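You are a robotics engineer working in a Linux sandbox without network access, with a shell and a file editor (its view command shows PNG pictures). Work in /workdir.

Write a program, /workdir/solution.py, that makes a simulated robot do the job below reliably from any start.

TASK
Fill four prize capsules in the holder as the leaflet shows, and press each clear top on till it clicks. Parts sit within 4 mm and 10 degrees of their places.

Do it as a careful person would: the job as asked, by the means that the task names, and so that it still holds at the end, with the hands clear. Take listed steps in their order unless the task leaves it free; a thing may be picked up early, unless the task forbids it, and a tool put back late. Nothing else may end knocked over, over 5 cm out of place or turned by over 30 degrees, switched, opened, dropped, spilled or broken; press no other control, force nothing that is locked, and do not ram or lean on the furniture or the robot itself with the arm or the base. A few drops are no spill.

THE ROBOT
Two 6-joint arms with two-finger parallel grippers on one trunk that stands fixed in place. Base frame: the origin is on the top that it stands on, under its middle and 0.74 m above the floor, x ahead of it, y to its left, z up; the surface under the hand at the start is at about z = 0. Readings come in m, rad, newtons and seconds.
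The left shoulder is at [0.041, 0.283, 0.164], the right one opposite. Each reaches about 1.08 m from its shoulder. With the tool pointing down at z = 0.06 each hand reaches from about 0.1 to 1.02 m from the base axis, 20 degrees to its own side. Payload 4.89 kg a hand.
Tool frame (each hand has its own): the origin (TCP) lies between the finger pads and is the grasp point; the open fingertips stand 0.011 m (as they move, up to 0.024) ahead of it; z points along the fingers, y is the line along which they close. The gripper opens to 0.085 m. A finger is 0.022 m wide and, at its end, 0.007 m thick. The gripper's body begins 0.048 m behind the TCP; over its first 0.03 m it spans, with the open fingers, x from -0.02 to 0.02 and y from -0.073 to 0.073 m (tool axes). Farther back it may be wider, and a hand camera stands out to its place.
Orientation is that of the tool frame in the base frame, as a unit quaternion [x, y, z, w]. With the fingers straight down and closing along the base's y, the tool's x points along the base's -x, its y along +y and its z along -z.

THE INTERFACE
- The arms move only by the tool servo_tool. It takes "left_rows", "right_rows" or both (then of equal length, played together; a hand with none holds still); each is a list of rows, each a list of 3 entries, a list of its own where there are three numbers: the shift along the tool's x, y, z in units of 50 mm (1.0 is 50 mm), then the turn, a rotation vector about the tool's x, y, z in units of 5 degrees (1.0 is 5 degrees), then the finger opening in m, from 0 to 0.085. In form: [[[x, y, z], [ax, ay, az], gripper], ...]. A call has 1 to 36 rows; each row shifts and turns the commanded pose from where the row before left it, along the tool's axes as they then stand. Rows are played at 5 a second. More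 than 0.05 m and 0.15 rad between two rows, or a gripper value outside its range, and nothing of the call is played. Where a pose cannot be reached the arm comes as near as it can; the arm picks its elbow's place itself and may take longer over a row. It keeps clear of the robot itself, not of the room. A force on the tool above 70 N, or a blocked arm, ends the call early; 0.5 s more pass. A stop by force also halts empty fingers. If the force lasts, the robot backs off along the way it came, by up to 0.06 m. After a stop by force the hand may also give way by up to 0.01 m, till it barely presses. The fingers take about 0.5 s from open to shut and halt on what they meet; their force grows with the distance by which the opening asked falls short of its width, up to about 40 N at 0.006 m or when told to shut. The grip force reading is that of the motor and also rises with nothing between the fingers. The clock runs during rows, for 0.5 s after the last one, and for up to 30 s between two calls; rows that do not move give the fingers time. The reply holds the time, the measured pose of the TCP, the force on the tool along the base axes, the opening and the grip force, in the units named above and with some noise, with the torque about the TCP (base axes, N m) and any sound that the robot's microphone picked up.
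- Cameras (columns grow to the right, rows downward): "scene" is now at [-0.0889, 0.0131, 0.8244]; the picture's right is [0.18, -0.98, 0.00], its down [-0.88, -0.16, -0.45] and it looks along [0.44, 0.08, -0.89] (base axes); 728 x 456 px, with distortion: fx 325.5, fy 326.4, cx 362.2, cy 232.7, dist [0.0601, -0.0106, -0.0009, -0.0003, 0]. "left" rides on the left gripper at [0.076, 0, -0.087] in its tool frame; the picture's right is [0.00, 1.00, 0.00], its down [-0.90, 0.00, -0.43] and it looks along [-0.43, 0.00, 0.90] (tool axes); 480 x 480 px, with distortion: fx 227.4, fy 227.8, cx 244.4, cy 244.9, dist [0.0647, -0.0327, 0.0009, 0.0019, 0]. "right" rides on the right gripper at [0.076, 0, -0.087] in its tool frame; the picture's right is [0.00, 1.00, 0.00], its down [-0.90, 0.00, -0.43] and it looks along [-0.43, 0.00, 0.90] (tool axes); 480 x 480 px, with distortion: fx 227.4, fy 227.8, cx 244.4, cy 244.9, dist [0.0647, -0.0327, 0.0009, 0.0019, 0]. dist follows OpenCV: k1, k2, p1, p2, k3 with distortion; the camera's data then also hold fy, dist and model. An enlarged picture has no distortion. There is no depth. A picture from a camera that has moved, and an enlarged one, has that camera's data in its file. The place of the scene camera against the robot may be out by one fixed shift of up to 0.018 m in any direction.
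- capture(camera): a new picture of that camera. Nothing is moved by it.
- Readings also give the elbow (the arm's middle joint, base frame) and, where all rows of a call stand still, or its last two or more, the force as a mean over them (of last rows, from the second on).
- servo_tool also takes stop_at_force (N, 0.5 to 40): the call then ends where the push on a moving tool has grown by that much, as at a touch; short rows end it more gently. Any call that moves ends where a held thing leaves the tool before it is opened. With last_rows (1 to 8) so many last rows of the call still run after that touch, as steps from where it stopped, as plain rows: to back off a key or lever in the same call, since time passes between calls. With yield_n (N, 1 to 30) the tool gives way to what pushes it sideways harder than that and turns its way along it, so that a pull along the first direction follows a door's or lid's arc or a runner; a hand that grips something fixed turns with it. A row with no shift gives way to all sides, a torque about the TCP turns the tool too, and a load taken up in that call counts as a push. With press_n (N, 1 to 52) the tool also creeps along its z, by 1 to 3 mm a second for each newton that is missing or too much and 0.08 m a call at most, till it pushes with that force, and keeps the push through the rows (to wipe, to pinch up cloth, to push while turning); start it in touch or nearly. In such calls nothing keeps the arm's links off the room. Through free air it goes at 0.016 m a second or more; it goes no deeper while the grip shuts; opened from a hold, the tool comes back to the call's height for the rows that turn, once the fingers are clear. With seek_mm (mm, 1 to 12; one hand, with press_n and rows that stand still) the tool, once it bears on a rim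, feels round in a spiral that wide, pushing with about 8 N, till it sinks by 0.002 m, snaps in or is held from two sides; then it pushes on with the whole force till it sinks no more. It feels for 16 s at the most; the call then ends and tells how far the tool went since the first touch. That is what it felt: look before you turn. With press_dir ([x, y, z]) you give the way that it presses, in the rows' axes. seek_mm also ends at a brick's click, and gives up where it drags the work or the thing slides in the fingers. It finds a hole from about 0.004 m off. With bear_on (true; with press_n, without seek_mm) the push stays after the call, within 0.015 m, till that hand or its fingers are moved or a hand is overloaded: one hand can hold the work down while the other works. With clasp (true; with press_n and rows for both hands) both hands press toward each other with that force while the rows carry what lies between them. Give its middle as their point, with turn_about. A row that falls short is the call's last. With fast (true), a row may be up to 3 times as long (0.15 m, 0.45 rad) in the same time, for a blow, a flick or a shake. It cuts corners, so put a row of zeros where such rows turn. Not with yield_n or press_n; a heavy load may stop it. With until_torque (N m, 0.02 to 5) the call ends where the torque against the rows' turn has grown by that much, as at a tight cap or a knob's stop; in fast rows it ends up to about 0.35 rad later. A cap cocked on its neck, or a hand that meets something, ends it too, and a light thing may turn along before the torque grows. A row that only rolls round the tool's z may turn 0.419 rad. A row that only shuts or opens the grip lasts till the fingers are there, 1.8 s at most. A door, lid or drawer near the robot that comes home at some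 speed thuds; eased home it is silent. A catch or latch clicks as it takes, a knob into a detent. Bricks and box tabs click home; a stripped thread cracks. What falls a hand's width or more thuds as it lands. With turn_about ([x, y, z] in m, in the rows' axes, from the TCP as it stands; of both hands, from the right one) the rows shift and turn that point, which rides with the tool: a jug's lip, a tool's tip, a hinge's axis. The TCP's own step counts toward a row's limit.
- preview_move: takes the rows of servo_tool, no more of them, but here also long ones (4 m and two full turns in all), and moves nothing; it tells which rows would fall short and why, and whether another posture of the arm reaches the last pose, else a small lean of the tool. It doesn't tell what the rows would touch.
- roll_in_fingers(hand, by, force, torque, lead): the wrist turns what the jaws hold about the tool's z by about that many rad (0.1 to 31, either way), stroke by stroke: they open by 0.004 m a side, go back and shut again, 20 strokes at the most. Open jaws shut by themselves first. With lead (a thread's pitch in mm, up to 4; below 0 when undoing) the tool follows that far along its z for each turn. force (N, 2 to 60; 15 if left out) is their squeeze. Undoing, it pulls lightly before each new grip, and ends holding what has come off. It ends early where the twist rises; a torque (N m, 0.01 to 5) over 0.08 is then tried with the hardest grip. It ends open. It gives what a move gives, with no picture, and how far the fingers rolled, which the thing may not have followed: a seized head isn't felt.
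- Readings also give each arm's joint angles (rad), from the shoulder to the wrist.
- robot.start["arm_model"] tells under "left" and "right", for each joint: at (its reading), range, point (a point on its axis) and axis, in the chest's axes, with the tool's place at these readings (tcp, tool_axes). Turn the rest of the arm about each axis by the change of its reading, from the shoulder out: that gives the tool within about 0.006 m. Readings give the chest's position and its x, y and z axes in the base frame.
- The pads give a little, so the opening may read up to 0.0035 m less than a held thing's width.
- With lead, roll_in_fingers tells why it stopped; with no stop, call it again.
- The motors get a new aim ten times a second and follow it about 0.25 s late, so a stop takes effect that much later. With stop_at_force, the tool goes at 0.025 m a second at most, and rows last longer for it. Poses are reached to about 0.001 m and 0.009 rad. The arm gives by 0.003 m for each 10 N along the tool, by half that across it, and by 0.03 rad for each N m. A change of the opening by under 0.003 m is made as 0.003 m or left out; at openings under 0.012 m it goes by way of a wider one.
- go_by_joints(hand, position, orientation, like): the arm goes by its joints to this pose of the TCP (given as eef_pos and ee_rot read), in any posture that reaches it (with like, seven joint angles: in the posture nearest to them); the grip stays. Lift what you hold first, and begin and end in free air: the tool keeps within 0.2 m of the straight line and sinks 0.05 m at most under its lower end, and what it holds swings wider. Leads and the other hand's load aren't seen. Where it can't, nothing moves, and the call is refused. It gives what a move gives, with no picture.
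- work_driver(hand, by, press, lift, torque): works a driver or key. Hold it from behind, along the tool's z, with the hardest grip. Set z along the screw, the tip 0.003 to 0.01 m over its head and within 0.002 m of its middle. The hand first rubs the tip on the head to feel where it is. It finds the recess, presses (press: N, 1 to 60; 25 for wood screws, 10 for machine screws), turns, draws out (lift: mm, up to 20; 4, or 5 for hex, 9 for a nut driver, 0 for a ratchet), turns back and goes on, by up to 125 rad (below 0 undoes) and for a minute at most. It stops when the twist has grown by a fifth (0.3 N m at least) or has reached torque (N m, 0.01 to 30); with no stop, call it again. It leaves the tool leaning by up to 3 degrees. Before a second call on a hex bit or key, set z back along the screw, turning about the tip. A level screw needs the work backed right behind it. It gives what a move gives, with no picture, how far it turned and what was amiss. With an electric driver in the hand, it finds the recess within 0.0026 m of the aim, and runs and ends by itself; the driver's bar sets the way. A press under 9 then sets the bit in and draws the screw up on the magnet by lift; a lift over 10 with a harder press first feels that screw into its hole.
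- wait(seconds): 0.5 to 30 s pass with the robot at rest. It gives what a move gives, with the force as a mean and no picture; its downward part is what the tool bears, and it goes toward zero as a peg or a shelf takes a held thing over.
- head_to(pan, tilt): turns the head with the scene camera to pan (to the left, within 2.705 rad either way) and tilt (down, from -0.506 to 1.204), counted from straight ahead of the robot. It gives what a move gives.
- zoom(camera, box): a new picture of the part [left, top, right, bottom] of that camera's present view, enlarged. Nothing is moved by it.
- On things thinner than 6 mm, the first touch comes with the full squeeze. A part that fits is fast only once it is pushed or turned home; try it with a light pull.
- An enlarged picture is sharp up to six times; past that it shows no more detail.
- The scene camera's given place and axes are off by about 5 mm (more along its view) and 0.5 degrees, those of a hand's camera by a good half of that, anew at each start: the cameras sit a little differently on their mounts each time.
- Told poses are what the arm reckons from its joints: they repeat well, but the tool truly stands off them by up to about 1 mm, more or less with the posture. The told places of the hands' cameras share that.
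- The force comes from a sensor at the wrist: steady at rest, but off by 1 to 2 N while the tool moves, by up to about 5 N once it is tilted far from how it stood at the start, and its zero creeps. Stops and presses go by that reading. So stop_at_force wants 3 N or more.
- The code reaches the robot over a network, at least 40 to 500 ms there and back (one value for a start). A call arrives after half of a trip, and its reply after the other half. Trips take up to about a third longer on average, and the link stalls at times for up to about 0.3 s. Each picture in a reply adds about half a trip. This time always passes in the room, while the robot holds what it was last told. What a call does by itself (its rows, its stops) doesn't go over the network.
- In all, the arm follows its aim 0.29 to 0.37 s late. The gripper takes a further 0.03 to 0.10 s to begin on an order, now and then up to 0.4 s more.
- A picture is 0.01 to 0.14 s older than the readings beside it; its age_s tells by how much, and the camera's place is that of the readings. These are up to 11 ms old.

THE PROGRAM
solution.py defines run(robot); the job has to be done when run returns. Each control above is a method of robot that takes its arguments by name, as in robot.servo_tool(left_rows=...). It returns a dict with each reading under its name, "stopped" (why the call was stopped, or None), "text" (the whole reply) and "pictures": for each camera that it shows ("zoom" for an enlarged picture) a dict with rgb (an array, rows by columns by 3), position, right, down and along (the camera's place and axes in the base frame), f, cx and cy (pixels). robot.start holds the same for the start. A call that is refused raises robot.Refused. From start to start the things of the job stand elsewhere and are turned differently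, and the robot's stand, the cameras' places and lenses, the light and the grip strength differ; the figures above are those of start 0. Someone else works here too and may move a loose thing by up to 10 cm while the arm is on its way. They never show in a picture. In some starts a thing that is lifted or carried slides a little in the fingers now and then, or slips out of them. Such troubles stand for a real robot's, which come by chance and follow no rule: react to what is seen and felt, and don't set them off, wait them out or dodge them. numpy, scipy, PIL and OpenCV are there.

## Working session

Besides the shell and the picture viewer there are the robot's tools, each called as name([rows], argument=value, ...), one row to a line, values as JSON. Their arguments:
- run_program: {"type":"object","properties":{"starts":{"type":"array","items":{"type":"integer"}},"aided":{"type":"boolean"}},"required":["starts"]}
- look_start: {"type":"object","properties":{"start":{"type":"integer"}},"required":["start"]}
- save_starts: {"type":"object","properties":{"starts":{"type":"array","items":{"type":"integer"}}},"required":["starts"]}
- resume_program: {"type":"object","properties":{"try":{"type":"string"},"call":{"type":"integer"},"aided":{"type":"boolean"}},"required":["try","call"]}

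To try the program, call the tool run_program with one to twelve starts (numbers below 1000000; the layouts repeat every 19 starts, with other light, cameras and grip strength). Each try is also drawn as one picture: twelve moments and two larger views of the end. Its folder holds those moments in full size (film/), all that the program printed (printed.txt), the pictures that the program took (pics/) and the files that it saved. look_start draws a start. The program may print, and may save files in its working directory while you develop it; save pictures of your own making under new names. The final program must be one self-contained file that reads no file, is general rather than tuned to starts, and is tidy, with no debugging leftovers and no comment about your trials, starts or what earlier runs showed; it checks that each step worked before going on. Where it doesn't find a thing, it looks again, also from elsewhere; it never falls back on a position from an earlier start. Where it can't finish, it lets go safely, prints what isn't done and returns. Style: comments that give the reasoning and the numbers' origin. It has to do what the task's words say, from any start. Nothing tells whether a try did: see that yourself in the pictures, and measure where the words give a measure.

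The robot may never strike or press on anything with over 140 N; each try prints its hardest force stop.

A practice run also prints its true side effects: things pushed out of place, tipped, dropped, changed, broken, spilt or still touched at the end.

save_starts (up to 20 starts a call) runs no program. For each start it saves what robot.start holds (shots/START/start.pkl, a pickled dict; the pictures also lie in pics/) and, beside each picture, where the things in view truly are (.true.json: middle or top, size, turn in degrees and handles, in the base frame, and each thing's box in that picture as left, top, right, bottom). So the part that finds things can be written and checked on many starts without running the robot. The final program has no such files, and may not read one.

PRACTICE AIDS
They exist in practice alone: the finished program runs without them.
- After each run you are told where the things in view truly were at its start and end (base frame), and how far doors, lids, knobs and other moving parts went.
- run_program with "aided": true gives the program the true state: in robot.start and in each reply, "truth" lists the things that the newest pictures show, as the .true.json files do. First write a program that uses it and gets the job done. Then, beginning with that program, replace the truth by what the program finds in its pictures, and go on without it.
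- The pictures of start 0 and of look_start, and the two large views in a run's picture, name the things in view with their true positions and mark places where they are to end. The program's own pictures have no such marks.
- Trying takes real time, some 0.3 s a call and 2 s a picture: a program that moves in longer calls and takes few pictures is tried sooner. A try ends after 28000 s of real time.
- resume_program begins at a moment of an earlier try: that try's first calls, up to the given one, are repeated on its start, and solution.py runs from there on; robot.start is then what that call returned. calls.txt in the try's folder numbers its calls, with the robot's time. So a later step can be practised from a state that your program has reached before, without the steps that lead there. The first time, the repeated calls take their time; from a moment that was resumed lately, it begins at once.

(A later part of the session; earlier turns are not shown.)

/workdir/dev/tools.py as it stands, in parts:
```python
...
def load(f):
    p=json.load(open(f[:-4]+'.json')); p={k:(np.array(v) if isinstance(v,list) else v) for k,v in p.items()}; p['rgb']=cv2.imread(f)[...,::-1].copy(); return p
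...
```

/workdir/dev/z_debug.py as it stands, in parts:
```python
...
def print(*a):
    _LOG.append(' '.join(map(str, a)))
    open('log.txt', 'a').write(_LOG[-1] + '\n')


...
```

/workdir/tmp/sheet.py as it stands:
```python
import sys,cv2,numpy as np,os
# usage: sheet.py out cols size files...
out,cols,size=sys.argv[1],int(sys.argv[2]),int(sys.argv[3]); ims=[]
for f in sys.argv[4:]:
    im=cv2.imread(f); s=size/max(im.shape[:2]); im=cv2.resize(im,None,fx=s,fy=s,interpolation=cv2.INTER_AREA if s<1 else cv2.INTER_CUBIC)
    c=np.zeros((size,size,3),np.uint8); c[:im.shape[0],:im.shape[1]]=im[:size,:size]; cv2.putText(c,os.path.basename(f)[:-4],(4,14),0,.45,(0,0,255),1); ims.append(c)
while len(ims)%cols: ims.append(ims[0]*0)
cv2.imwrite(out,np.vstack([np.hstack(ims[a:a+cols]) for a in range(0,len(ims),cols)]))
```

```bash
cd /workdir && cat dev/z_debug.py tmp/s1.py dev/rec.py dev/x_drop.py
```

```text
# ================================================================== DEV ONLY
import pickle as _pickle, time as _time, traceback as _tb
_LAST = {}
_REC = []
_run = run


def _things():
    t = _LAST.get('truth')
    return [] if t is None else (t['things'] if isinstance(t, dict) else t)


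def _true(kind, place):
    name = 'cup' if kind in RINGS else 'dice' if kind == 'die' else kind
    c = [a for a in _things() if name in a['name']]
    return min(c, key=lambda a: length(np.array(a['centre']) - place)) if c else None


def _diff(kind, place, axes):
    t = _true(kind, place)
    if t is None:
        return 'no truth'
    c = np.array(t['centre']); c[2] = np.mean(t['foot_top_z'])
    s = ''
    if kind in PRIZES:
        y = np.radians(t['yaw'] + 90)
        if kind in ('star', 'flower') and t['tilt'] < 20:
            c = c - 0.0011 * heading(np.array(y))
        s = f' yaw {np.degrees(wrapped(yaw_of(axes) - y)):.0f}'
    return f'err {np.round((place - c) * 1e3, 1).tolist()}{s} tilt {np.degrees(np.arccos(np.clip(axes[2, 2], -1, 1))):.0f}/{t["tilt"]}'


_LOG = []


def print(*a):
    _LOG.append(' '.join(map(str, a)))
    open('log.txt', 'a').write(_LOG[-1] + '\n')


def _say(*a):
    print(f'[{_LAST.get("n", 0)} {_LAST.get("time_s", 0):.0f}s]', *a)


def _keep(tag, view, *args):
    pic = {k: v for k, v in view.picture.items() if k != 'rgb'}
    _REC.append((tag, _LAST['n'], view.hand.name, view.hand.mount, view.hand.grey, view.hand.holder, pic, args, _things()))


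def _wrap(name, after):
    old = globals()[name]

    def new(*a, **k):
        r = old(*a, **k)
        after(r, *a)
        return r
    globals()[name] = new


def _m(r, view, kind, near, floor):
    _keep('lie', view, kind, near, floor); _say(' lie', kind, view.hand.name[0], np.round(r.place, 3).tolist(), f'q {r.quality:.2f}', _diff(kind, r.place, r.axes))


def _h(r, view, kind, place, axes, tool):
    _keep('held', view, kind, place, axes, tool); _say(' held', kind, f'q {r.quality:.2f} moved', np.round((r.place - place) @ tool * 1e3, 1).tolist(), _diff(kind, r.place, r.axes), '| exp', _diff(kind, place, axes), f'gap {view.hand.gap:.4f} {view.hand.squeeze}')


_wrap('measure', _m); _wrap('measure_held', _h)
_wrap('fit_holder', lambda r, v, h: _say('cal', v[0].hand.name, len(v), np.round(r[0], 4).tolist(), np.round(r[1] * 1e3, 1).tolist(), round(r[2], 2)))


def _method(cls, name, after=None, before=None):
    old = getattr(cls, name)

    def new(self, *a, **k):
        if before:
            before(self, *a)
        r = old(self, *a, **k)
        if after:
            after(self, r, *a)
        return r
    setattr(cls, name, new)


def _c(self, r, view, colour):
    _keep('cup', view, colour); m = ring_middle(self.hand.holder, colour) + CUP_HEIGHT / 2 * UP
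    _say(' cup', colour, None if r is None else np.round(r * 1e3, 1).tolist(), _diff(colour, m + np.r_[(0, 0) if r is None else r, 0], np.eye(3)))


_method(Job, 'cup_offset', _c)
_method(Job, 'pick', before=lambda s, t, g: _say('pick', t.kind, s.hand.name, np.round(g, 3).tolist()))
_method(Job, 'put', lambda s, r, p: _say(' put short', round(r * 1e3, 1), np.round((s.hand.place - p[:3]) * 1e3, 1).tolist(), np.round(p, 3).tolist()))
_method(Job, 'set_aside', before=lambda s, p: _say(' aside', round(p, 2)))
_method(Job, 'nudge', before=lambda s, m, o, t: _say(' nudge', np.round(o * 1e3, 1).tolist(), round(np.degrees(t))))
_method(Job, 'recover', before=lambda s: _say('RECOVER', np.round(s.hand.pose, 3).tolist(), _LAST.get('stop')))
_method(Table, 'note', lambda s, r, v: _say('note', len(v), ' '.join(f'{t.kind}({t.place[0]:.2f},{t.place[1]:.2f}){t.score:.1f}' for t in s.loose)))


_fill = Job.fill_cup


def _fill_on(self, kind):
    try:
        return _fill(self, kind)
    except Trouble as trouble:
        if 'tumbled in' not in str(trouble) and 'will not stay' not in str(trouble):
            raise
        _say('SKIP', trouble)
        self.table.loose = [t for t in self.table.loose if t.kind != kind]
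        self.table.placed.add(kind)
        return True


Job.fill_cup = _fill_on


class _Robot:
    def __init__(self, robot):
        self._r, self.start, self.Refused = robot, robot.start, robot.Refused

    def __getattr__(self, name):
        def call(**k):
            r = getattr(self._r, name)(**k)
            _LAST['n'] = _LAST.get('n', 0) + 1
            if name in ('zoom', 'capture'):
                _LAST['truth'] = r.get('truth')
            _LAST['time_s'] = r.get('time_s', _LAST.get('time_s', 0))
            if name == 'servo_tool':
                _LAST['stop'] = (r['stopped'] or '')[:90]
                side = 'left' if 'left_rows' in k else 'right'
                if k.get('press_n', 0) > 10 or (r['stopped'] and 'stop_at_force' not in k):
                    _say('  servo', {a: b for a, b in k.items() if 'rows' not in a}, _LAST['stop'], r[side + '_eef_pos'], r[side + '_force'])
            for line in r['text'].splitlines():
                if line.startswith('heard') or 'fall short' in line or 'out of reach' in line:
                    _say('  TEXT', line[:150])
            return r
        return call


def run(robot):
    try:
        _run(_Robot(robot))
    except Exception:
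        print(_tb.format_exc()[-1500:])
    _say('end')
    __builtins__['print'](_LOG[-2][:200]) if isinstance(__builtins__, dict) else __builtins__.print(_LOG[-2][:200])
    _pickle.dump(_REC, open('rec.pkl', 'wb'))
# summary of a batch: troubles, first look after each drop
import sys,glob,re
for run in sorted(glob.glob(f'/workdir/runs/{sys.argv[1]}_*'),key=lambda r:int(r.split('start')[1])):
    L=open(run+'/log.txt').read().splitlines(); print('==',run.split('/')[-1],L[-1])
    out=[];last=None
    for i,l in enumerate(L):
        m=re.match(r'\[(\d+) \d+s\] pick (\w+)',l)
        if m: last=m.group(2); seen=0
        m=re.match(r'\[(\d+) \d+s\]  lie (heart|star|flower|die) . \[.*?, .*?, (.*?)\] q (\S+) .*tilt (\S+)',l)
        if m and float(m.group(3))>0.017 and m.group(2)==last:
            if not seen: out.append([m.group(2),m.group(1),'q'+m.group(4),m.group(5),0])
            seen=1
        if 'nudge' in l and out: out[-1][-1]+=1
    print('  drops:',' | '.join(' '.join(map(str,o)) for o in out))
    prev=None;c=0
    for i,l in enumerate(L):
        if not l.startswith('[') and not l.startswith('All') or 'SKIP' in l or 'limit' in l and 'servo' in l:
            n=next((x.split()[0][1:] for x in L[i::-1] if x.startswith('[')),'')
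            if l!=prev: print('  ',n,l[:150])
            prev=l
"""Helpers to replay the pictures of a run offline."""
import sys,os,glob,re,pickle,numpy as np,cv2
sys.path.insert(0,'/workdir/dev')
def pic_files(run):
    calls=[l.split() for l in open(f'{run}/calls.txt') if l[0].isdigit()]
    ns=[int(c[0]) for c in calls if c[-1]=='zoom']
    fs=glob.glob(f'{run}/pics/*zoom*.png')
    def key(f):
        b=os.path.basename(f); m=re.findall(r'\d+',b); return (int(m[0]),len(b),b)
    fs.sort(key=key)
    assert len(fs)==len(ns),(len(fs),len(ns))
    return dict(zip(ns,fs))
class H: pass
def records(run,S):
    files=pic_files(run)
    for tag,n,name,mount,grey,holder,pic,args,truth in pickle.load(open(f'{run}/rec.pkl','rb')):
        h=H(); h.name,h.mount,h.grey,h.holder,h.pose=name,mount,grey,holder,None
        yield tag,n,(lambda pic=pic,n=n,h=h: S.View(dict(pic,rgb=cv2.imread(files[n])[...,::-1].copy()),h)),args,truth
if __name__=='__main__':
    # rec.py out cols size run:n,n,n run:n,...
    fs=[]
    for a in sys.argv[4:]:
        r,ns=a.split(':'); f=pic_files(glob.glob(f'/workdir/runs/{r}')[0]); fs+=[f[int(n)] for n in ns.split(',')]
    os.system(f'python3 /workdir/tmp/sheet.py {" ".join(sys.argv[1:4])} {" ".join(fs)}')

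# ================================================================== drop experiment
def _truth(job, thing, place):
    job.hand.look(place, 0.04)
    return _true(thing.kind, place)


def _run(robot):
    job = Job(robot); job.prepare(); table = job.table
    rng = np.random.default_rng(int(abs(robot.start['left_eef_pos'][0]) * 1e5))
    out = []
    variants = ['A', 'B', 'C', 'D', 'E', 'F']
    for kind in PRIZES:
        moved = False
        for variant in list(rng.permutation(variants)) + ['A', 'B']:
            for attempt in range(4):
                try:
                    thing = job.find(kind, 'blue')
                    if not moved or thing.axes[2, 2] < 0.9:
                        job.bring(thing); moved = True
                        continue
                    hand = job.hand; half = thing.model.depth(np.eye(3))
                    lap = 0.004 if variant == 'E' else 0.008 if variant == 'F' else 0.006
                    pickn = rng.integers(1000)
                    for k in range(2):
                        ys = square_yaws(kind, thing.axes)
                        g, c = job.grips(hand, thing, ys, [0.0], lap - half)
                        if k == 0:
                            c = c + 0.8 * rng.random(len(c))
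                            want = g[c.argmin(), 3]
                            hand.travel(backed(g[c.argmin()], HOVER), gap=open_for(thing)); job.inspect(thing)
                    if thing.axes[2, 2] < 0.9:
                        continue
                    grip = g[abs(g[:, 3] - want).argmin()]
                    angle = np.degrees(wrapped(grip[3] - yaw_of(thing.axes), np.pi))
                    job.pick(thing, grip)
                    drop = LIP + 0.0015 - 0.012      # fingertips over the floor
                    pose = hand.pose.copy(); pose[2] = drop + fingertip(hand.gap)
                    job.put(pose)
                    place = hand.place + hand.axes @ thing.place
                    t0 = _truth(job, thing, place); gap = hand.gap
                    if variant == 'A':
                        hand.set_gap(gap + 0.008)
                    elif variant == 'D':
                        hand.set_gap(0.06)
                    else:
                        hand.play(gap=gap + (0.0003 if variant == 'C' else 0.0012), still=6)
                        mid = (hand.gap, hand.squeeze)
                        hand.set_gap(hand.opening + 0.004)
                    axes = hand.axes
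                    job.let_go(); thing.score = 1.0
                    job.inspect(thing)
                    t1 = _true(kind, thing.place)
                    d = (np.array(t1['centre']) - t0['centre']) @ axes
                    out.append(dict(kind=kind, v=variant, angle=angle, d=d, yaw=wrapped(t1['yaw'] - t0['yaw'], 360), tilt=t1['tilt'], tilt0=t0['tilt'], gap=gap, mid=None if variant in 'AD' else mid, z0=t0['foot_top_z']))
                    _say('DROP', out[-1])
                    _pickle.dump(out, open('drops.pkl', 'wb'))
                    break
                except (Trouble, robot.Refused) as trouble:
                    print(trouble); job.recover()
    print(' ' * 3000)
```

```bash
cd /workdir && python3 tmp/s1.py 021 | cut -c1-260 | head -90; for s in 3 12 1; do echo "=== $s"; grep -E "pick (heart|star|flower|die)|held (heart|star|flower|die)|put short|lie (heart|star|flower|die)|nudge" runs/021_start$s/log.txt | sed -n '5,60p' | cut -c1-220; done
```

```text
== 021_start1 [382 587s] end
  drops: heart 159 q0.91 0/0 1 | die 194 q0.90 0/0 1 | star 224 q0.89 0/0 1 | flower 260 q0.82 0/0 1
== 021_start2 [625 1067s] end
  drops: heart 199 q0.91 0/0 1 | die 415 q0.87 0/0 1 | star 445 q0.87 0/0 1 | flower 478 q0.74 0/0 3
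   277 die: the die is not where it was seen
   356 die: the part slipped out of the fingers
== 021_start3 [377 595s] end
  drops: heart 178 q0.68 90/90 0 | die 201 q0.91 0/0 1 | star 236 q0.95 90/69 0 | flower 277 q0.75 180/90 0
   178 [178 282s] SKIP the heart lies tumbled in its cup
   236 [236 362s] SKIP the star lies tumbled in its cup
   277 [277 425s] SKIP the flower lies tumbled in its cup
== 021_start5 [656 1048s] end
  drops: heart 228 q0.90 0/0 1 | die 263 q0.89 0/0 1 | star 293 q0.82 0/39 2 | flower 339 q0.82 0/0 1
   169 pink: the fingers met something on their way to the pink
   421 blue: the top is not where it was seen
   543 blue: the right hand cannot get to [-0.12 -0.05  0.06  1.57 -0.8 ]
   579 blue: the top is not where it was seen
   653 Stopped: it did not work in 14 attempts.  Not done: a top clicked on the blue cup; a top clicked on the pink cup.
== 021_start6 [419 603s] end
  drops: heart 192 q0.88 0/0 1 | die 225 q0.90 0/0 0 | star 248 q0.95 90/90 0 | flower 294 q0.78 0/0 1
   248 [248 347s] SKIP the star lies tumbled in its cup
== 021_start7 [587 832s] end
  drops: heart 320 q0.92 0/180 2 | die 377 q0.90 0/0 0 | star 416 q0.85 0/0 1 | flower 449 q0.72 0/0 1
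   259 heart: the part slipped out of the fingers
   276 [276 388s]   servo {} stopped in row 2 (right hand): the force on the tool passed its limit at 70 N (the reading [0.2002, -0.2163, 0.0353] [-0.2, 0.9,
   276 heart: the heart slipped out of the fingers
   354 die: the part slipped out of the fingers
== 021_start9 [478 692s] end
  drops: heart 204 q0.91 0/0 1 | die 239 q0.91 0/0 1 | star 269 q0.87 0/34 3 | flower 326 q0.70 0/0 0
   178 heart: the heart is not where it was seen
== 021_start10 [367 545s] end
  drops: heart 159 q0.84 0/0 1 | die 192 q0.90 0/0 0 | star 215 q0.85 0/0 0 | flower 253 q0.90 90/90 0
   253 [253 370s] SKIP the flower lies tumbled in its cup
== 021_start11 [474 706s] end
  drops: heart 182 q0.92 0/0 1 | die 231 q0.85 0/0 1 | star 280 q0.69 0/0 1 | flower 344 q0.74 0/0 1
   83 yellow: the yellow slipped out of the fingers
   301 flower: the part slipped out of the fingers
== 021_start12 [351 568s] end
  drops: heart 178 q0.80 90/90 0 | die 201 q0.89 0/0 0 | star 224 q0.79 90/90 0 | flower 253 q0.91 90/90 0
   178 [178 290s] SKIP the heart lies tumbled in its cup
   224 [224 358s] SKIP the star lies tumbled in its cup
   253 [253 402s] SKIP the flower lies tumbled in its cup
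=== 3
[147 235s]  put short 0.7 [-0.0, -0.1, 0.7] [0.248, 0.092, 0.039, 1.92, 0.0]
[158 254s]  lie heart r [0.431, -0.128, 0.008] q 0.96 err [-0.1, 0.1, 0.0] yaw -0 tilt 0/0
[161 257s]  lie heart r [0.431, -0.128, 0.008] q 0.96 err [0.3, -0.0, 0.0] yaw -1 tilt 0/0
[161 257s] pick heart right [0.432, -0.125, 0.034, -0.291, 0.0]
[167 268s]  held heart q 0.66 moved [0.1, 0.1, 0.1] err [0.5, -0.4, -0.1] yaw 1 tilt 0/0 | exp err [0.5, -0.5, 0.0] yaw 0 tilt 0/0 gap 0.0208 17.5
[170 272s]  held heart q 0.87 moved [0.1, -0.3, 0.1] err [0.7, -0.1, -0.2] yaw 0 tilt 0/0 | exp err [1.0, 0.1, -0.1] yaw 0 tilt 0/0 gap 0.0208 17.8
[173 278s]  put short 0.8 [-0.3, 0.0, 0.7] [0.251, 0.01, 0.061, -0.741, 0.0]
[178 282s]  lie heart r [0.244, 0.014, 0.019] q 0.68 err [0.7, 3.2, 0.1] yaw -165 tilt 90/90
[181 286s]  lie die r [0.293, -0.044, 0.009] q 0.74 err [0.7, 0.7, 0.0] yaw -0 tilt 0/0
[184 289s]  lie die r [0.293, -0.045, 0.009] q 0.84 err [0.5, 0.4, 0.0] yaw -0 tilt 0/0
[184 289s] pick die right [0.293, -0.045, 0.037, 0.504, 0.0]
[190 300s]  held die q 0.89 moved [-0.9, 0.3, 0.2] err [0.8, 0.9, 0.0] yaw -0 tilt 1/0 | exp err [0.2, 0.3, 0.2] yaw -0 tilt 0/0 gap 0.0179 18.5
[193 305s]  held die q 0.86 moved [-0.2, -0.4, -0.1] err [0.5, 1.2, -0.2] yaw 0 tilt 2/0 | exp err [0.1, 1.0, -0.3] yaw -0 tilt 1/0 gap 0.0179 17.8
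[196 310s]  put short 0.4 [0.4, -0.2, 0.0] [0.248, 0.091, 0.062, 1.563, 0.0]
[201 315s]  lie die r [0.248, 0.094, 0.021] q 0.91 err [0.1, 0.4, -0.0] yaw -1 tilt 0/0
[201 315s]  nudge [-0.3, 2.2] 23
[213 331s]  lie die r [0.249, 0.092, 0.021] q 0.92 err [-0.2, 0.1, -0.0] yaw -0 tilt 0/0
[216 334s]  lie star r [0.392, -0.019, 0.008] q 0.92 err [0.3, 0.5, 0.0] yaw -72 tilt 0/0
[219 338s]  lie star r [0.392, -0.018, 0.008] q 0.88 err [0.2, 0.7, 0.0] yaw -72 tilt 0/0
[219 338s] pick star right [0.392, -0.017, 0.034, 2.986, 0.0]
[225 348s]  held star q 0.86 moved [0.1, -0.6, 0.2] err [0.2, 0.1, 0.0] yaw 0 tilt 0/0 | exp err [-0.0, -0.4, 0.2] yaw -0 tilt 0/0 gap 0.0218 17.9
[228 352s]  held star q 0.85 moved [-0.2, 0.2, -0.0] err [-0.0, 0.2, 0.2] yaw 0 tilt 0/0 | exp err [0.2, -0.0, 0.2] yaw 0 tilt 0/0 gap 0.0218 18.1
[231 357s]  put short 1.0 [0.1, 0.3, 1.0] [0.333, 0.008, 0.061, 1.562, 0.0]
[236 362s]  lie star r [0.336, 0.013, 0.022] q 0.95 err [-1.6, 0.1, -0.8] yaw -76 tilt 90/69
[241 371s]  lie flower l [0.23, 0.414, 0.008] q 0.79 err [0.9, 0.3, 0.0] yaw -72 tilt 0/0
[244 374s]  lie flower l [0.23, 0.414, 0.008] q 0.79 err [0.8, 0.3, 0.0] yaw -72 tilt 0/0
[244 374s] pick flower left [0.236, 0.408, 0.029, -0.706, 0.4]
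[250 384s]  held flower q 0.76 moved [0.1, 0.5, 0.0] err [1.0, 0.2, -0.1] yaw -0 tilt 0/0 | exp err [0.7, -0.2, -0.1] yaw -0 tilt 0/0 gap 0.0208 17.5
[255 396s]  put short 0.4 [-0.0, -0.2, 0.4] [0.294, 0.234, 0.028, -2.094, 0.4]
[260 402s]  lie flower l [0.3, 0.241, 0.008] q 0.58 err [0.9, 0.7, 0.0] yaw -0 tilt 0/0
[260 402s] pick flower left [0.299, 0.241, 0.034, -2.085, 0.0]
[266 412s]  held flower q 0.47 moved [0.1, 0.4, 0.0] err [1.0, 0.4, 0.5] yaw -1 tilt 0/0 | exp err [0.7, 0.4, 0.5] yaw -0 tilt 0/0 gap 0.0208 17.8
[269 416s]  held flower q 0.68 moved [0.1, 0.1, 0.0] err [1.5, 0.8, 0.5] yaw 0 tilt 2/0 | exp err [1.4, 0.7, 0.6] yaw -0 tilt 0/0 gap 0.0208 17.8
[272 420s]  put short 0.7 [-0.5, 0.5, -0.3] [0.331, 0.092, 0.061, -2.208, 0.0]
[277 425s]  lie flower l [0.324, 0.09, 0.019] q 0.75 err [-1.0, -1.0, -3.0] yaw 8 tilt 180/90
[294 451s]  put short 0.8 [0.7, 0.4, 0.2] [0.332, 0.007, 0.054, -2.269, 0.0]
[318 491s]  put short 3.2 [0.0, -0.3, 3.2] [0.331, 0.09, 0.05, -2.269, 0.0]
[344 536s]  put short 3.7 [0.2, 0.2, 3.7] [0.249, 0.008, 0.05, 0.349, 0.0]
[367 574s]  put short 0.5 [0.3, -0.4, 0.1] [0.248, 0.092, 0.052, 0.349, 0.0]
=== 12
[145 235s]  lie heart r [0.082, -0.213, 0.008] q 0.97 err [0.7, -0.3, 0.0] yaw 0 tilt 0/0
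[145 235s] pick heart right [0.081, -0.209, 0.028, -1.396, -0.2]
[151 246s]  held heart q 0.92 moved [0.9, -0.1, 0.0] err [-0.1, 0.8, 0.5] yaw 0 tilt 0/0 | exp err [0.1, -0.0, 0.7] yaw 0 tilt 0/0 gap 0.0213 16.9
[156 260s]  put short 0.6 [0.3, -0.3, 0.4] [0.258, -0.161, 0.027, 1.571, -0.2]
[161 266s]  lie heart r [0.259, -0.158, 0.008] q 0.96 err [0.6, 0.1, 0.0] yaw -1 tilt 0/0
[161 266s] pick heart right [0.258, -0.158, 0.034, 1.56, 0.0]
[167 277s]  held heart q 0.91 moved [0.5, -0.6, -0.0] err [0.8, -0.5, -0.1] yaw -1 tilt 0/0 | exp err [0.3, -0.0, -0.1] yaw -1 tilt 0/0 gap 0.0213 17.7
[170 280s]  held heart q 0.90 moved [-0.3, 0.0, -0.2] err [1.0, 0.0, 0.1] yaw -0 tilt 1/0 | exp err [1.1, -0.3, -0.1] yaw -0 tilt 0/0 gap 0.0213 17.5
[173 285s]  put short 1.0 [-0.4, -0.3, 0.9] [0.248, -0.041, 0.061, 1.571, 0.0]
[178 290s]  lie heart r [0.254, -0.043, 0.019] q 0.80 err [4.0, -2.8, 0.1] yaw -102 tilt 90/90
[181 294s]  lie die r [0.388, 0.121, 0.009] q 0.85 err [0.7, -0.6, 0.0] yaw -0 tilt 0/0
[184 297s]  lie die r [0.388, 0.121, 0.009] q 0.87 err [0.8, -0.5, 0.0] yaw -1 tilt 0/0
[184 297s] pick die right [0.388, 0.121, 0.037, 2.221, 0.0]
[190 308s]  held die q 0.86 moved [-0.7, -0.1, -0.0] err [0.3, 0.8, 0.1] yaw 0 tilt 1/0 | exp err [0.7, 0.2, 0.1] yaw 0 tilt 0/0 gap 0.0180 17.3
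[193 314s]  held die q 0.90 moved [-0.6, 0.1, -0.0] err [0.5, -0.3, -0.0] yaw -0 tilt 1/1 | exp err [-0.1, -0.4, -0.1] yaw 0 tilt 1/1 gap 0.0180 17.6
[196 319s]  put short 0.7 [-0.0, -0.2, 0.6] [0.248, 0.042, 0.062, -0.002, 0.0]
[201 324s]  lie die r [0.249, 0.042, 0.021] q 0.89 err [0.9, -0.4, -0.0] yaw -0 tilt 0/0
[204 328s]  lie star r [0.125, -0.118, 0.007] q 0.96 err [0.6, 0.2, -0.0] yaw -144 tilt 0/0
[207 331s]  lie star r [0.125, -0.118, 0.008] q 0.96 err [0.9, 0.3, 0.0] yaw -145 tilt 0/0
[207 331s] pick star right [0.126, -0.119, 0.034, 0.615, 0.0]
[213 342s]  held star q 0.89 moved [0.6, -0.4, 0.1] err [0.4, -0.2, 0.1] yaw 0 tilt 0/0 | exp err [0.7, 0.4, 0.2] yaw 0 tilt 0/0 gap 0.0216 17.5
[216 348s]  held star q 0.84 moved [0.1, 0.9, 0.0] err [0.3, -0.7, -0.1] yaw 0 tilt 1/1 | exp err [-0.5, -0.2, -0.1] yaw 0 tilt 1/1 gap 0.0216 17.9
[219 353s]  put short 0.6 [-0.4, -0.3, 0.2] [0.331, -0.041, 0.061, -2.206, 0.0]
[224 358s]  lie star r [0.328, -0.039, 0.022] q 0.79 err [0.2, -1.1, 1.2] yaw -93 tilt 90/90
[230 369s]  lie flower l [0.307, 0.398, 0.008] q 0.86 err [0.4, -0.7, 0.0] yaw -0 tilt 0/0
[233 373s]  lie flower l [0.307, 0.398, 0.008] q 0.85 err [0.4, -0.7, 0.0] yaw 1 tilt 0/0
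[236 376s]  lie flower l [0.308, 0.398, 0.008] q 0.86 err [0.7, -0.6, 0.0] yaw -0 tilt 0/0
[236 376s] pick flower left [0.307, 0.397, 0.034, -0.566, 0.0]
[242 386s]  held flower q 0.83 moved [0.7, -0.0, 0.2] err [0.1, -0.5, -0.8] yaw -0 tilt 0/0 | exp err [0.7, -0.9, -0.6] yaw -0 tilt 0/0 gap 0.0207 17.7
[245 391s]  held flower q 0.82 moved [-0.6, 0.5, -0.2] err [-0.3, 0.3, 0.7] yaw 0 tilt 0/2 | exp err [-1.1, 0.5, 0.5] yaw -1 tilt 0/2 gap 0.0207 17.9
[248 396s]  put short 0.9 [0.7, -0.0, -0.5] [0.331, 0.041, 0.061, -0.964, 0.0]
[253 402s]  lie flower l [0.329, 0.046, 0.021] q 0.91 err [0.4, -0.3, -1.1] yaw 91 tilt 90/90
[270 430s]  put short 3.1 [-0.2, -0.3, 3.1] [0.334, -0.043, 0.052, 0.0, 0.0]
[293 466s]  put short 3.6 [0.4, 0.2, 3.5] [0.333, 0.041, 0.051, -1.047, 0.0]
[317 505s]  put short 3.1 [0.2, 0.1, 3.1] [0.249, -0.045, 0.051, -1.047, 0.0]
[340 545s]  put short 3.6 [0.3, 0.5, 3.5] [0.249, 0.041, 0.051, -1.047, 0.0]
=== 1
[139 225s]  lie heart r [0.237, -0.171, 0.008] q 0.96 err [-0.0, 0.5, 0.0] yaw -0 tilt 0/0
[142 228s]  lie heart r [0.237, -0.171, 0.008] q 0.96 err [0.2, 0.7, 0.0] yaw -1 tilt 0/0
[142 228s] pick heart right [0.237, -0.171, 0.034, 0.268, 0.0]
[148 238s]  held heart q 0.90 moved [-0.1, -0.2, -1.0] err [-0.8, 0.1, 0.4] yaw -1 tilt 0/0 | exp err [-1.0, 0.2, -0.6] yaw -1 tilt 0/0 gap 0.0231 25.1
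[151 241s]  held heart q 0.83 moved [-0.1, 0.0, -0.2] err [-0.0, 0.3, 1.1] yaw -1 tilt 0/0 | exp err [-0.2, 0.3, 0.9] yaw -1 tilt 0/0 gap 0.0231 25.3
[154 246s]  put short 0.3 [0.0, -0.1, 0.3] [0.249, -0.092, 0.061, 0.002, 0.0]
[159 251s]  lie heart r [0.247, -0.09, 0.019] q 0.91 err [-0.3, -0.6, -0.0] yaw 3 tilt 0/0
[159 251s]  nudge [-1.3, 2.7] 5
[169 264s]  lie heart r [0.249, -0.092, 0.019] q 0.91 err [-0.3, -0.5, -0.0] yaw 1 tilt 0/0
[172 268s]  lie die r [0.252, 0.129, 0.009] q 0.86 err [-0.3, -0.7, -0.0] yaw -0 tilt 0/0
[175 270s]  lie die r [0.251, 0.129, 0.009] q 0.89 err [-0.6, -0.6, 0.0] yaw -0 tilt 0/0
[175 270s] pick die right [0.251, 0.129, 0.037, -0.247, 0.0]
[181 281s]  held die q 0.90 moved [-0.6, -0.3, -0.1] err [0.6, -0.0, -0.0] yaw -0 tilt 0/0 | exp err [0.1, 0.4, -0.1] yaw -0 tilt 0/0 gap 0.0178 20.4
[184 286s]  held die q 0.90 moved [1.0, 0.9, -0.6] err [-0.2, -0.7, 0.8] yaw 0 tilt 0/0 | exp err [0.7, 0.3, 0.3] yaw 0 tilt 0/0 gap 0.0178 20.7
[189 295s]  put short 0.8 [-0.4, 0.6, -0.3] [0.249, -0.008, 0.062, 1.563, 0.0]
[194 300s]  lie die r [0.247, -0.008, 0.021] q 0.90 err [-0.3, -0.1, -0.0] yaw 0 tilt 0/0
[194 300s]  nudge [-1.3, 0.3] -7
[204 312s]  lie die r [0.248, -0.008, 0.021] q 0.91 err [0.0, -0.3, -0.0] yaw -0 tilt 0/0
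[207 316s]  lie star r [0.303, -0.227, 0.008] q 0.95 err [-0.6, -0.3, 0.0] yaw 72 tilt 0/0
[207 316s] pick star right [0.302, -0.227, 0.034, 1.599, 0.0]
[213 327s]  held star q 0.92 moved [0.3, 0.1, 0.2] err [-0.1, -0.3, -0.4] yaw -0 tilt 2/0 | exp err [-0.0, 0.1, -0.2] yaw -0 tilt 0/0 gap 0.0217 16.7
[216 330s]  held star q 0.85 moved [0.0, 0.6, -0.8] err [0.3, -1.0, 0.5] yaw -0 tilt 2/1 | exp err [0.8, -0.6, -0.4] yaw -0 tilt 2/1 gap 0.0217 16.7
[219 335s]  put short 0.7 [0.4, -0.6, 0.1] [0.331, -0.092, 0.061, 2.206, 0.0]
[224 340s]  lie star r [0.33, -0.092, 0.019] q 0.89 err [-0.7, -0.5, -0.0] yaw -1 tilt 0/0
[224 340s]  nudge [-1.7, 0.7] -7
[234 352s]  lie star r [0.332, -0.092, 0.019] q 0.89 err [-0.3, -0.3, -0.0] yaw -0 tilt 0/0
[237 355s]  lie flower r [0.169, -0.007, 0.008] q 0.87 err [0.1, -0.3, 0.0] yaw -143 tilt 0/0
[240 360s]  lie flower r [0.169, -0.007, 0.008] q 0.86 err [0.0, -0.6, 0.0] yaw -144 tilt 0/0
[243 362s]  lie flower r [0.169, -0.007, 0.008] q 0.83 err [0.2, -0.4, 0.0] yaw -143 tilt 0/0
[243 362s] pick flower right [0.17, -0.008, 0.034, 3.549, 0.0]
[249 373s]  held flower q 0.80 moved [0.2, 0.2, 0.1] err [0.0, 0.0, -0.1] yaw 0 tilt 0/0 | exp err [-0.3, 0.2, 0.0] yaw 1 tilt 0/0 gap 0.0206 20.1
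[252 379s]  held flower q 0.84 moved [0.7, -0.2, 0.1] err [-0.3, -0.3, 0.4] yaw 0 tilt 1/0 | exp err [-0.1, 0.4, 0.5] yaw 0 tilt 1/0 gap 0.0206 20.0
[255 384s]  put short 0.6 [0.6, -0.0, 0.1] [0.332, -0.007, 0.061, 0.959, 0.0]
[260 389s]  lie flower r [0.332, -0.007, 0.019] q 0.82 err [-0.6, -0.1, -0.0] yaw 71 tilt 0/0
[260 389s]  nudge [-0.2, 1.1] -18
[270 402s]  lie flower r [0.332, -0.008, 0.019] q 0.82 err [-0.6, -0.0, -0.0] yaw 72 tilt 0/0
[284 426s]  put short 0.8 [0.4, 0.5, 0.5] [0.258, -0.263, 0.024, 0.524, 0.2]
[301 451s]  put short 3.4 [0.2, -0.3, 3.3] [0.332, -0.092, 0.051, 0.524, 0.0]
[324 489s]  put short 3.4 [0.0, 0.2, 3.4] [0.335, -0.008, 0.051, 0.175, 0.0]
[347 525s]  put short 4.3 [-0.0, -0.3, 4.3] [0.25, -0.091, 0.05, 0.175, 0.0]
[371 566s]  put short 3.8 [0.0, -0.1, 3.8] [0.249, -0.008, 0.05, 0.175, 0.0]
```

```bash
cd /workdir && python3 - <<'E'
import pickle,glob,numpy as np
for f in sorted(glob.glob('runs/020_*/drops.pkl')):
    print(f)
    D=pickle.load(open(f,'rb'))
    for k in ('heart','die','star','flower'):
        print(' ',k,' | '.join(f"{d['v']} a{d['angle']:.0f} ({d['d'][0]*1e3:.0f},{d['d'][1]*1e3:.0f}) y{d['yaw']:.0f} t{d['tilt']}" for d in D if d['kind']==k))
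E
python3 - <<'E'
import pickle,glob
r=pickle.load(open('/workdir/runs/021_start3/rec.pkl','rb'))
for x in r:
    if x[1]==178: print(x[-1]); break
E
```

```text
runs/020_start0/drops.pkl
  heart F a-42 (-35,-24) y-167 t180 | C a-90 (7,25) y51 t90 | D a-42 (1,22) y126 t180 | B a-42 (-14,-14) y34 t180 | A a-90 (-6,18) y64 t90 | E a42 (-1,0) y-9 t0 | A a42 (-30,10) y130 t90 | B a-90 (-23,-33) y97 t0
  die A a0 (-5,5) y1 t0 | F a0 (11,0) y0 t0 | D a0 (-1,0) y0 t0 | C a0 (-0,0) y1 t0 | B a0 (-0,0) y-1 t0 | E a-90 (-0,2) y0 t0 | A a-90 (-1,-0) y0 t0 | B a0 (-0,1) y0 t0
  star F a-90 (-5,-19) y3 t0 | C a-90 (-3,-25) y-1 t0 | D a-90 (-5,-8) y16 t0 | B a-18 (1,-11) y-1 t0 | A a18 (0,3) y-1 t0 | A a18 (-1,9) y-15 t0 | B a18 (5,8) y-4 t0
  flower B a54 (4,6) y-6 t0
runs/020_start23/drops.pkl
  heart E a0 (-7,3) y10 t0 | F a-42 (18,2) y-2 t90 | B a42 (-38,4) y81 t0 | A a-42 (28,4) y-70 t180 | C a-42 (12,-4) y14 t180 | D a0 (0,0) y-4 t0 | A a0 (15,-3) y42 t0 | B a0 (0,-1) y16 t90
  die D a-90 (-0,-0) y3 t0 | E a0 (3,-10) y-12 t0 | A a0 (-0,0) y0 t0 | F a0 (-0,0) y-1 t0 | C a0 (1,1) y-1 t0 | B a0 (-0,-19) y-1 t0 | A a-90 (0,0) y0 t0 | B a-90 (-0,0) y0 t0
  star C a-18 (-0,-8) y73 t90 | A a-54 (2,6) y-4 t180 | E a54 (1,-21) y-45 t90 | D a18 (-1,-17) y4 t0 | B a54 (-2,8) y-34 t90 | F a18 (-22,15) y-27 t90 | A a-54 (3,-2) y-4 t0 | B a-54 (-2,-14) y9 t0
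  flower A a18 (4,7) y14 t0 | D a18 (0,21) y0 t0 | C a18 (-12,8) y3 t0 | E a18 (3,-23) y6 t0 | B a18 (-17,3) y-4 t90 | F a18 (7,24) y24 t0 | A a-90 (-0,-26) y46 t0 | B a-54 (-4,-1) y-13 t0
runs/020_start26/drops.pkl
  heart A a-42 (1,-7) y71 t90 | B a-42 (24,-2) y-13 t0 | D a-42 (-19,1) y-40 t90 | E a42 (16,7) y58 t90 | C a42 (3,13) y-64 t90 | F a-42 (22,27) y-161 t90 | A a-42 (8,13) y7 t0 | B a42 (-6,9) y-29 t0
  die A a-90 (0,-1) y0 t0 | E a-90 (0,0) y0 t0 | C a-90 (0,-18) y-2 t0 | B a-90 (-1,-7) y49 t0 | D a-90 (-2,2) y2 t0 | F a-90 (-0,2) y0 t0 | A a-90 (0,0) y1 t0 | B a-90 (0,0) y0 t0
  star F a-90 (-11,-1) y35 t90 | C a-54 (-2,-13) y-5 t0 | B a-90 (4,11) y4 t0 | A a54 (-32,-30) y-21 t180 | D a54 (16,-5) y81 t90 | A a54 (1,-5) y-13 t0 | B a-54 (-2,-11) y1 t0
  flower F a-18 (3,2) y-2 t0 | B a-18 (1,1) y0 t0 | E a54 (3,-5) y-7 t0 | D a-54 (-5,14) y-48 t90 | C a-54 (0,-15) y-3 t0 | A a54 (-0,-16) y-1 t0 | B a-90 (2,9) y1 t0
runs/020_start8/drops.pkl
  heart C a42 (-22,6) y88 t90 | D a42 (-9,6) y-14 t0 | B a-90 (-9,-39) y57 t180 | A a0 (6,-4) y23 t180 | F a-42 (-29,-4) y-17 t90 | A a-42 (25,-19) y104 t0 | B a42 (3,9) y-62 t90
  die E a-90 (1,-1) y0 t0 | D a-90 (-1,1) y2 t0 | B a-90 (-15,1) y1 t0 | C a-90 (0,0) y0 t0 | A a-90 (0,0) y0 t0 | F a-90 (-1,-0) y0 t0 | A a-90 (12,-0) y3 t0 | B a-90 (-2,-1) y0 t0
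  star F a18 (1,4) y-76 t90 | A a54 (2,-1) y-7 t180 | E a18 (-22,2) y39 t0 | C a-18 (-5,-7) y3 t0 | D a-54 (-9,14) y-44 t90 | B a-54 (2,6) y1 t0 | A a-54 (-8,12) y-31 t90 | B a-90 (-13,-12) y30 t180
  flower D a54 (-0,10) y2 t0 | C a-54 (-28,40) y1 t180 | B a54 (1,4) y18 t0 | A a-90 (-13,-2) y-4 t0 | F a-90 (-16,-0) y-2 t0 | A a-90 (-30,36) y-14 t90 | B a-54 (-1,-23) y74 t90
[{'name': 'capsule cup', 'centre': [0.248, 0.092, 0.022], 'size': [0.05, 0.05, 0.028], 'yaw': 124.0, 'tilt': 0, 'foot_top_z': [0.008, 0.036]}, {'name': 'dice prize', 'centre': [0.292, -0.045, 0.009], 'size': [0.018, 0.018, 0.018], 'yaw': -151.0, 'tilt': 0, 'foot_top_z': [0.0, 0.018]}, {'name': 'capsule cup', 'centre': [0.247, 0.008, 0.022], 'size': [0.05, 0.05, 0.028], 'yaw': 149.0, 'tilt': 0, 'foot_top_z': [0.008, 0.036]}, {'name': 'heart prize', 'centre': [0.243, 0.011, 0.019], 'size': [0.023, 0.021, 0.015], 'yaw': 6.0, 'tilt': 90, 'foot_top_z': [0.003, 0.035]}, {'name': 'capsule cup', 'centre': [0.332, 0.092, 0.022], 'size': [0.05, 0.05, 0.028], 'yaw': -14.0, 'tilt': 0, 'foot_top_z': [0.008, 0.036]}, {'name': 'flower prize', 'centre': [0.229, 0.415, 0.008], 'size': [0.022, 0.021, 0.015], 'yaw': -4.0, 'tilt': 0, 'foot_top_z': [0.0, 0.015]}, {'name': 'capsule cup', 'centre': [0.331, 0.008, 0.022], 'size': [0.05, 0.05, 0.028], 'yaw': -143.0, 'tilt': 0, 'foot_top_z': [0.008, 0.036]}, {'name': 'star prize', 'centre': [0.392, -0.018, 0.008], 'size': [0.023, 0.022, 0.015], 'yaw': -9.0, 'tilt': 0, 'foot_top_z': [0.0, 0.015]}, {'name': 'capsule top', 'centre': [0.179, -0.099, 0.014], 'size': [0.051, 0.051, 0.027], 'yaw': 154.0, 'tilt': 0, 'foot_top_z': [0.0, 0.027]}, {'name': 'capsule top', 'centre': [0.376, -0.261, 0.014], 'size': [0.051, 0.051, 0.027], 'yaw': -129.0, 'tilt': 0, 'foot_top_z': [0.0, 0.027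]}, {'name': 'capsule top', 'centre': [0.343, -0.121, 0.014], 'size': [0.051, 0.051, 0.027], 'yaw': -174.0, 'tilt': 0, 'foot_top_z': [0.0, 0.027]}, {'name': 'capsule top', 'centre': [0.014, -0.111, 0.014], 'size': [0.051, 0.051, 0.027], 'yaw': -171.0, 'tilt': 0, 'foot_top_z': [0.0, 0.027]}, {'name': 'leaflet', 'centre': [0.585, 0.082, 0.133], 'size': [0.42, 0.193, 0.265], 'yaw': -89.0, 'tilt': 0, 'foot_top_z': [0.0, 0.265]}, {'name': 'case cover', 'centre': [0.392, 0.738, 0.058], 'size': [0.233, 0.107, 0.116], 'yaw': -90.0, 'tilt': 0, 'foot_top_z': [0.0, 0.116]}, {'name': 'twine reel', 'centre': [0.61, 0.64, 0.03], 'size': [0.072, 0.072, 0.06], 'yaw': -140.0, 'tilt': 0, 'foot_top_z': [0.0, 0.06]}, {'name': 'twine reel', 'centre': [0.62, 0.53, 0.03], 'size': [0.072, 0.072, 0.06], 'yaw': 180.0, 'tilt': 0, 'foot_top_z': [0.0, 0.06]}]
```

```bash
cd /workdir && python3 dev/rec.py tmp/a.png 4 360 021_start3:178,236,277 021_start12:178,224,253 021_start6:248 021_start10:253 && echo ok
```

```text
ok
```

View /workdir/tmp/a.png

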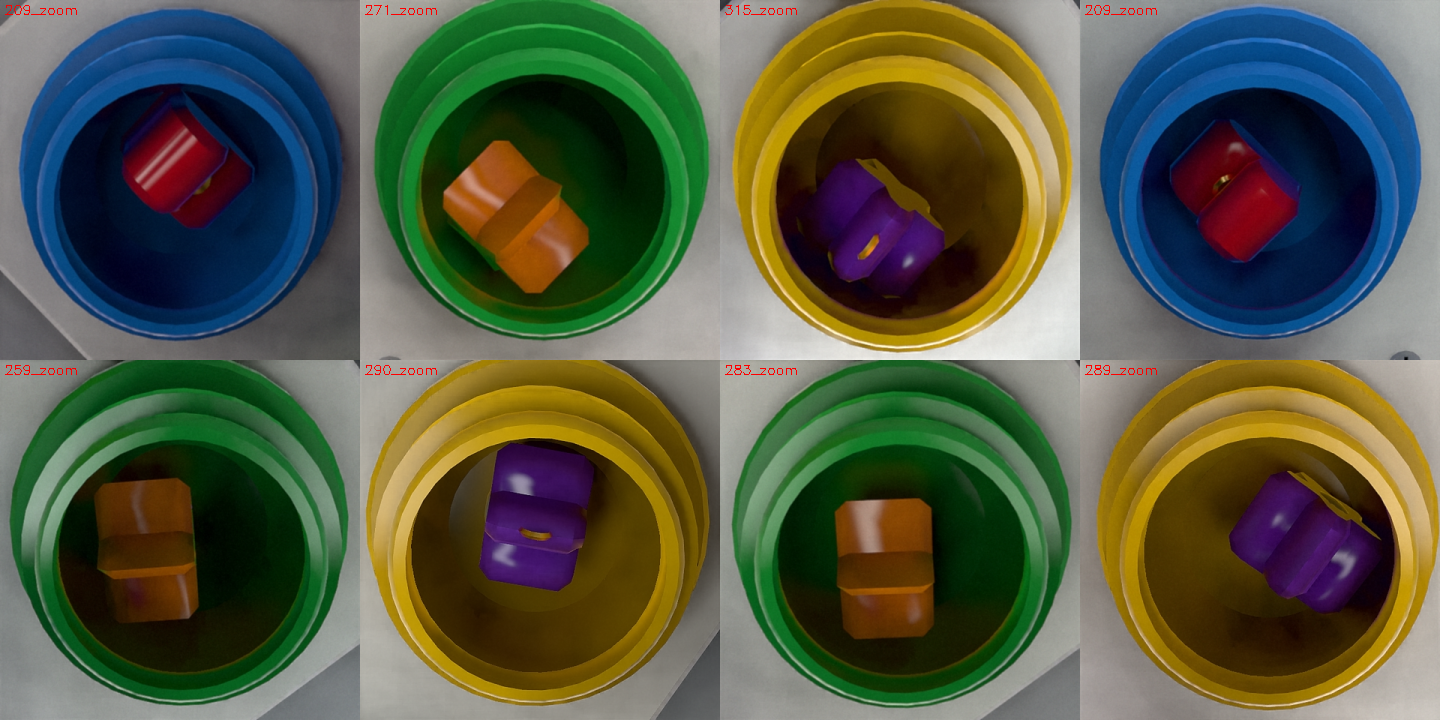

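```bash
cd /workdir && grep -h -B1 "DROP {'kind': 'die'" runs/020_*/log.txt | grep "lie die" | awk '{print $(NF-4),$(NF-3),$(NF-2),$(NF-1),$NF, $9,$10}' | sort | uniq -c | sort -rn | head -30; grep -h "lie die" runs/021_*/log.txt | awk '{print $NF}' | sort | uniq -c; cat dev/x_exp2.py | head -50; ls runs/021_start3; head -c 1500 runs/021_start3/calls.txt; ls start0 start0/pics pics | head -30
```

```text
     38 0/0
      2 90/90
def grip_pose(mid,low,yaw,pitch,gap,h):
    t=np.tan(abs(pitch))+1e-6; s=(min(h/t,.022/np.cos(pitch)-h*t)-h*t)/2; sg=1 if pitch>=0 else -1
    return pose_with(np.array([-sg*.011,0,fingertip(gap)]),np.r_[mid[:2],low]+sg*s*heading(np.array(yaw)),yaw,pitch)
def run(robot):
    T,TR=setup(robot)
    for s in (1,-1): use(T,s)
    REC=[]
    def snap(h,tag,pt,r):
        v=h.look(pt,r); t=h.last['truth']; REC.append((tag,h.name,h.mount,h.grey,v.picture,t['things'] if isinstance(t,dict) else t)); return REC[-1][-1]
    z0=robot.zoom
    def zoom(**k):
        r=z0(**k)
        for h in T.hands: h.last=r
        return r
    robot.zoom=zoom
    def near(t,name,c): return min([a for a in t if name in a['name']],key=lambda a:np.hypot(*(np.array(a['centre'][:2])-c[:2])))
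    def view(h,tag,c,yaw,beta,r=.03,pit=0,dist=.15):
        C=np.array([pose_with(sight(beta,dist),c,y,pit) for y in (yaw,yaw-2*np.pi,yaw+2*np.pi)]); ok=h.room(C,.05)>0
        if ok.any(): h.travel(C[ok.argmax()],gap=.05); return snap(h,tag,c,r)
    h=use(T,-1); L=T.leaflet; o=np.r_[L[:2],0]; ex=-heading(np.array(L[2]+np.pi/2)); up=.589*heading(np.array(L[2]))+.808*UP
    for u,v,r in ((.15,.06,.055),(.035,.19,.05),(.04,.25,.03),(.02,.06,.06)):
        c=o+u*ex+v*up; h.travel(pose_with(sight(.3,.19),c,0,-.55),gap=.085); snap(h,'leaf',c,r)
    try:
      for name in ('dice','flower','star','heart'):
        i,a=[(i,a) for i,a in enumerate(TR) if name in a['name']][0]; c=np.array(a['centre']); h=use(T,1 if c[1]>0 else -1); del T.posts[i]
        for rnd in range(2):
            for k in range(4):
                t=view(h,name,c,np.radians(a['yaw'])+k*np.pi/2+.3,(.6,.2,.45,.05)[k] if name!='dice' else .65)
                if t: b=near(t,name[:3],c); c=np.array(b['centre'])
            a=b; print(name,a['centre'],a['yaw'],a['tilt'])
            if rnd: break
            for y in np.radians(a['yaw'])+np.arange(-4,4)*np.pi+(0 if name=='dice' else np.pi/2):
                g=pose_with(np.array([0,0,fingertip(.021)-.001]),c+.002*UP,y,.75); p=pose_with(np.array([0,0,fingertip(.021)-.001]),np.r_[c[:2],.0155],y,-.55)
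                if (h.room(np.array([g,p]),.036)>0).all(): break
            else: print('no roll'); break
            h.travel(backed(g,.04),gap=.036); print(h.land(g)); h.set_gap(.015); print(h.gap); h.play(raised(h.pose,.02),step=.01); h.play(raised(p,.02),step=.01)
            print(h.land(raised(p,-.003)),h.place[2]-p[2]); h.set_gap(.036); h.withdraw(.04)
      for i,a in enumerate(TR):
        if 'top' in a['name']:
            c=np.array(a['centre']); h=use(T,1 if c[1]>0 else -1)
            for k in range(2): view(h,'top',c,h.side*(-.5+1.5*k),(.45,.2)[k],.045)
    except Trouble as e: print(e)
    pickle.dump(REC,open('rec.pkl','wb'))
calls.txt
film
film.png
log.txt
pics
printed.txt
rec.pkl
solution.py
1 3.9 s servo_tool
2 7.7 s servo_tool
3 7.9 s preview_move
4 10.3 s servo_tool
5 10.5 s capture
6 10.8 s preview_move
7 12.9 s servo_tool
8 13.1 s capture
9 13.4 s preview_move
10 16.2 s servo_tool
11 16.4 s capture
12 16.7 s preview_move
13 19.1 s servo_tool
14 19.3 s capture
15 19.8 s preview_move
16 23.4 s servo_tool
17 23.6 s preview_move
18 26.0 s servo_tool
19 26.2 s capture
20 26.5 s preview_move
21 28.7 s servo_tool
22 28.9 s capture
23 29.1 s preview_move
24 31.9 s servo_tool
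25 32.1 s capture
26 32.4 s preview_move
27 34.8 s servo_tool
28 35.0 s capture
29 41.0 s preview_move
30 46.0 s servo_tool
31 46.2 s zoom
32 46.5 s preview_move
33 50.0 s servo_tool
34 50.2 s zoom
35 50.6 s preview_move
36 54.2 s servo_tool
37 54.4 s zoom
38 54.7 s preview_move
39 58.5 s servo_tool
40 58.7 s zoom
41 59.2 s preview_move
42 63.8 s servo_tool
43 64.0 s preview_move
44 69.0 s servo_tool
45 69.2 s zoom
46 69.5 s preview_move
47 73.1 s servo_tool
48 73.3 s zoom
49 73.6 s preview_move
50 77.2 s servo_tool
51 77.4 s zoom
52 77.7 s preview_move
53 81.5 s servo_tool
54 81.7 s zoom
55 89.0 s preview_move
56 92.0 s servo_tool
57 92.2 s zoom
58 94.3 s servo_tool
59 97.2 s servo_tool
60 99.2 s servo_tool
61 101.2 s servo_tool
62 103.2 s servo_tool
63 103.4 s zoom
64 103.7 s preview_move
65 105.9 s servo_tool
66 106.1 s zoom
67 107.6 s servo_tool
68 110.0 s servo_tool
69 112.0 s servo_tool
70 113.8 s servo_tool
71 115.8 s servo_tool
72 116.1 s preview_move
73 117.5 s servo_tool
74 117.6 s zoopics:

start0:
pics

start0/pics:
000_left.json
000_left.png
000_right.json
000_right.png
000_scene.json
000_scene.pnggrep: runs/020_*/log.txt: No such file or directory
```

```bash
cd /workdir && ls runs/020_start0; grep -h -B1 "DROP {'kind': 'die'" runs/020_*/printed.txt | grep "lie die" | cut -d']' -f3- | cut -c1-90 | awk '{print $2,$(NF-2),$NF}' | tr '\n' ';'; echo; grep -h "lie die" runs/021_*/log.txt | grep 90/90 | cut -c1-150; grep -n -i "tilt\|turned" runs/021_start3/printed.txt | head
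```

```text
calls.txt
drops.pkl
film
film.png
pics
printed.txt
rec.pkl
solution.py
0.81 -0 0/0;0.80 0 0/0;0.82 -0 0/0;0.84 -0 0/0;0.82 0 0/0;0.82 -0 0/0;0.82 -0 0/0;0.84 0 0/0;0.84 1 0/0;0.84 0 0/0;0.87 -0 0/0;0.85 0 0/0;0.83 1 0/0;0.86 0 0/0;0.82 0 0/0;0.85 0 0/0;0.89 -0 0/0;0.87 1 0/0;0.88 0 0/0;0.85 0 0/0;0.89 -0 0/0;0.87 -0 0/0;0.87 -0 0/0;0.85 1 0/0;0.88 -0 0/0;0.87 -0 0/0;0.87 -0 0/0;0.89 -0 0/0;0.89 -1 0/0;0.89 -1 0/0;0.86 -0 0/0;0.87 -0 0/0;
[362 594s]  lie die r [0.189, -0.216, 0.009] q 0.80 err [0.7, 0.5, 0.0] yaw -100 tilt 90/90
[378 625s]  lie die r [0.216, -0.178, 0.009] q 0.86 err [0.2, 1.0, -0.0] yaw -150 tilt 90/90
```

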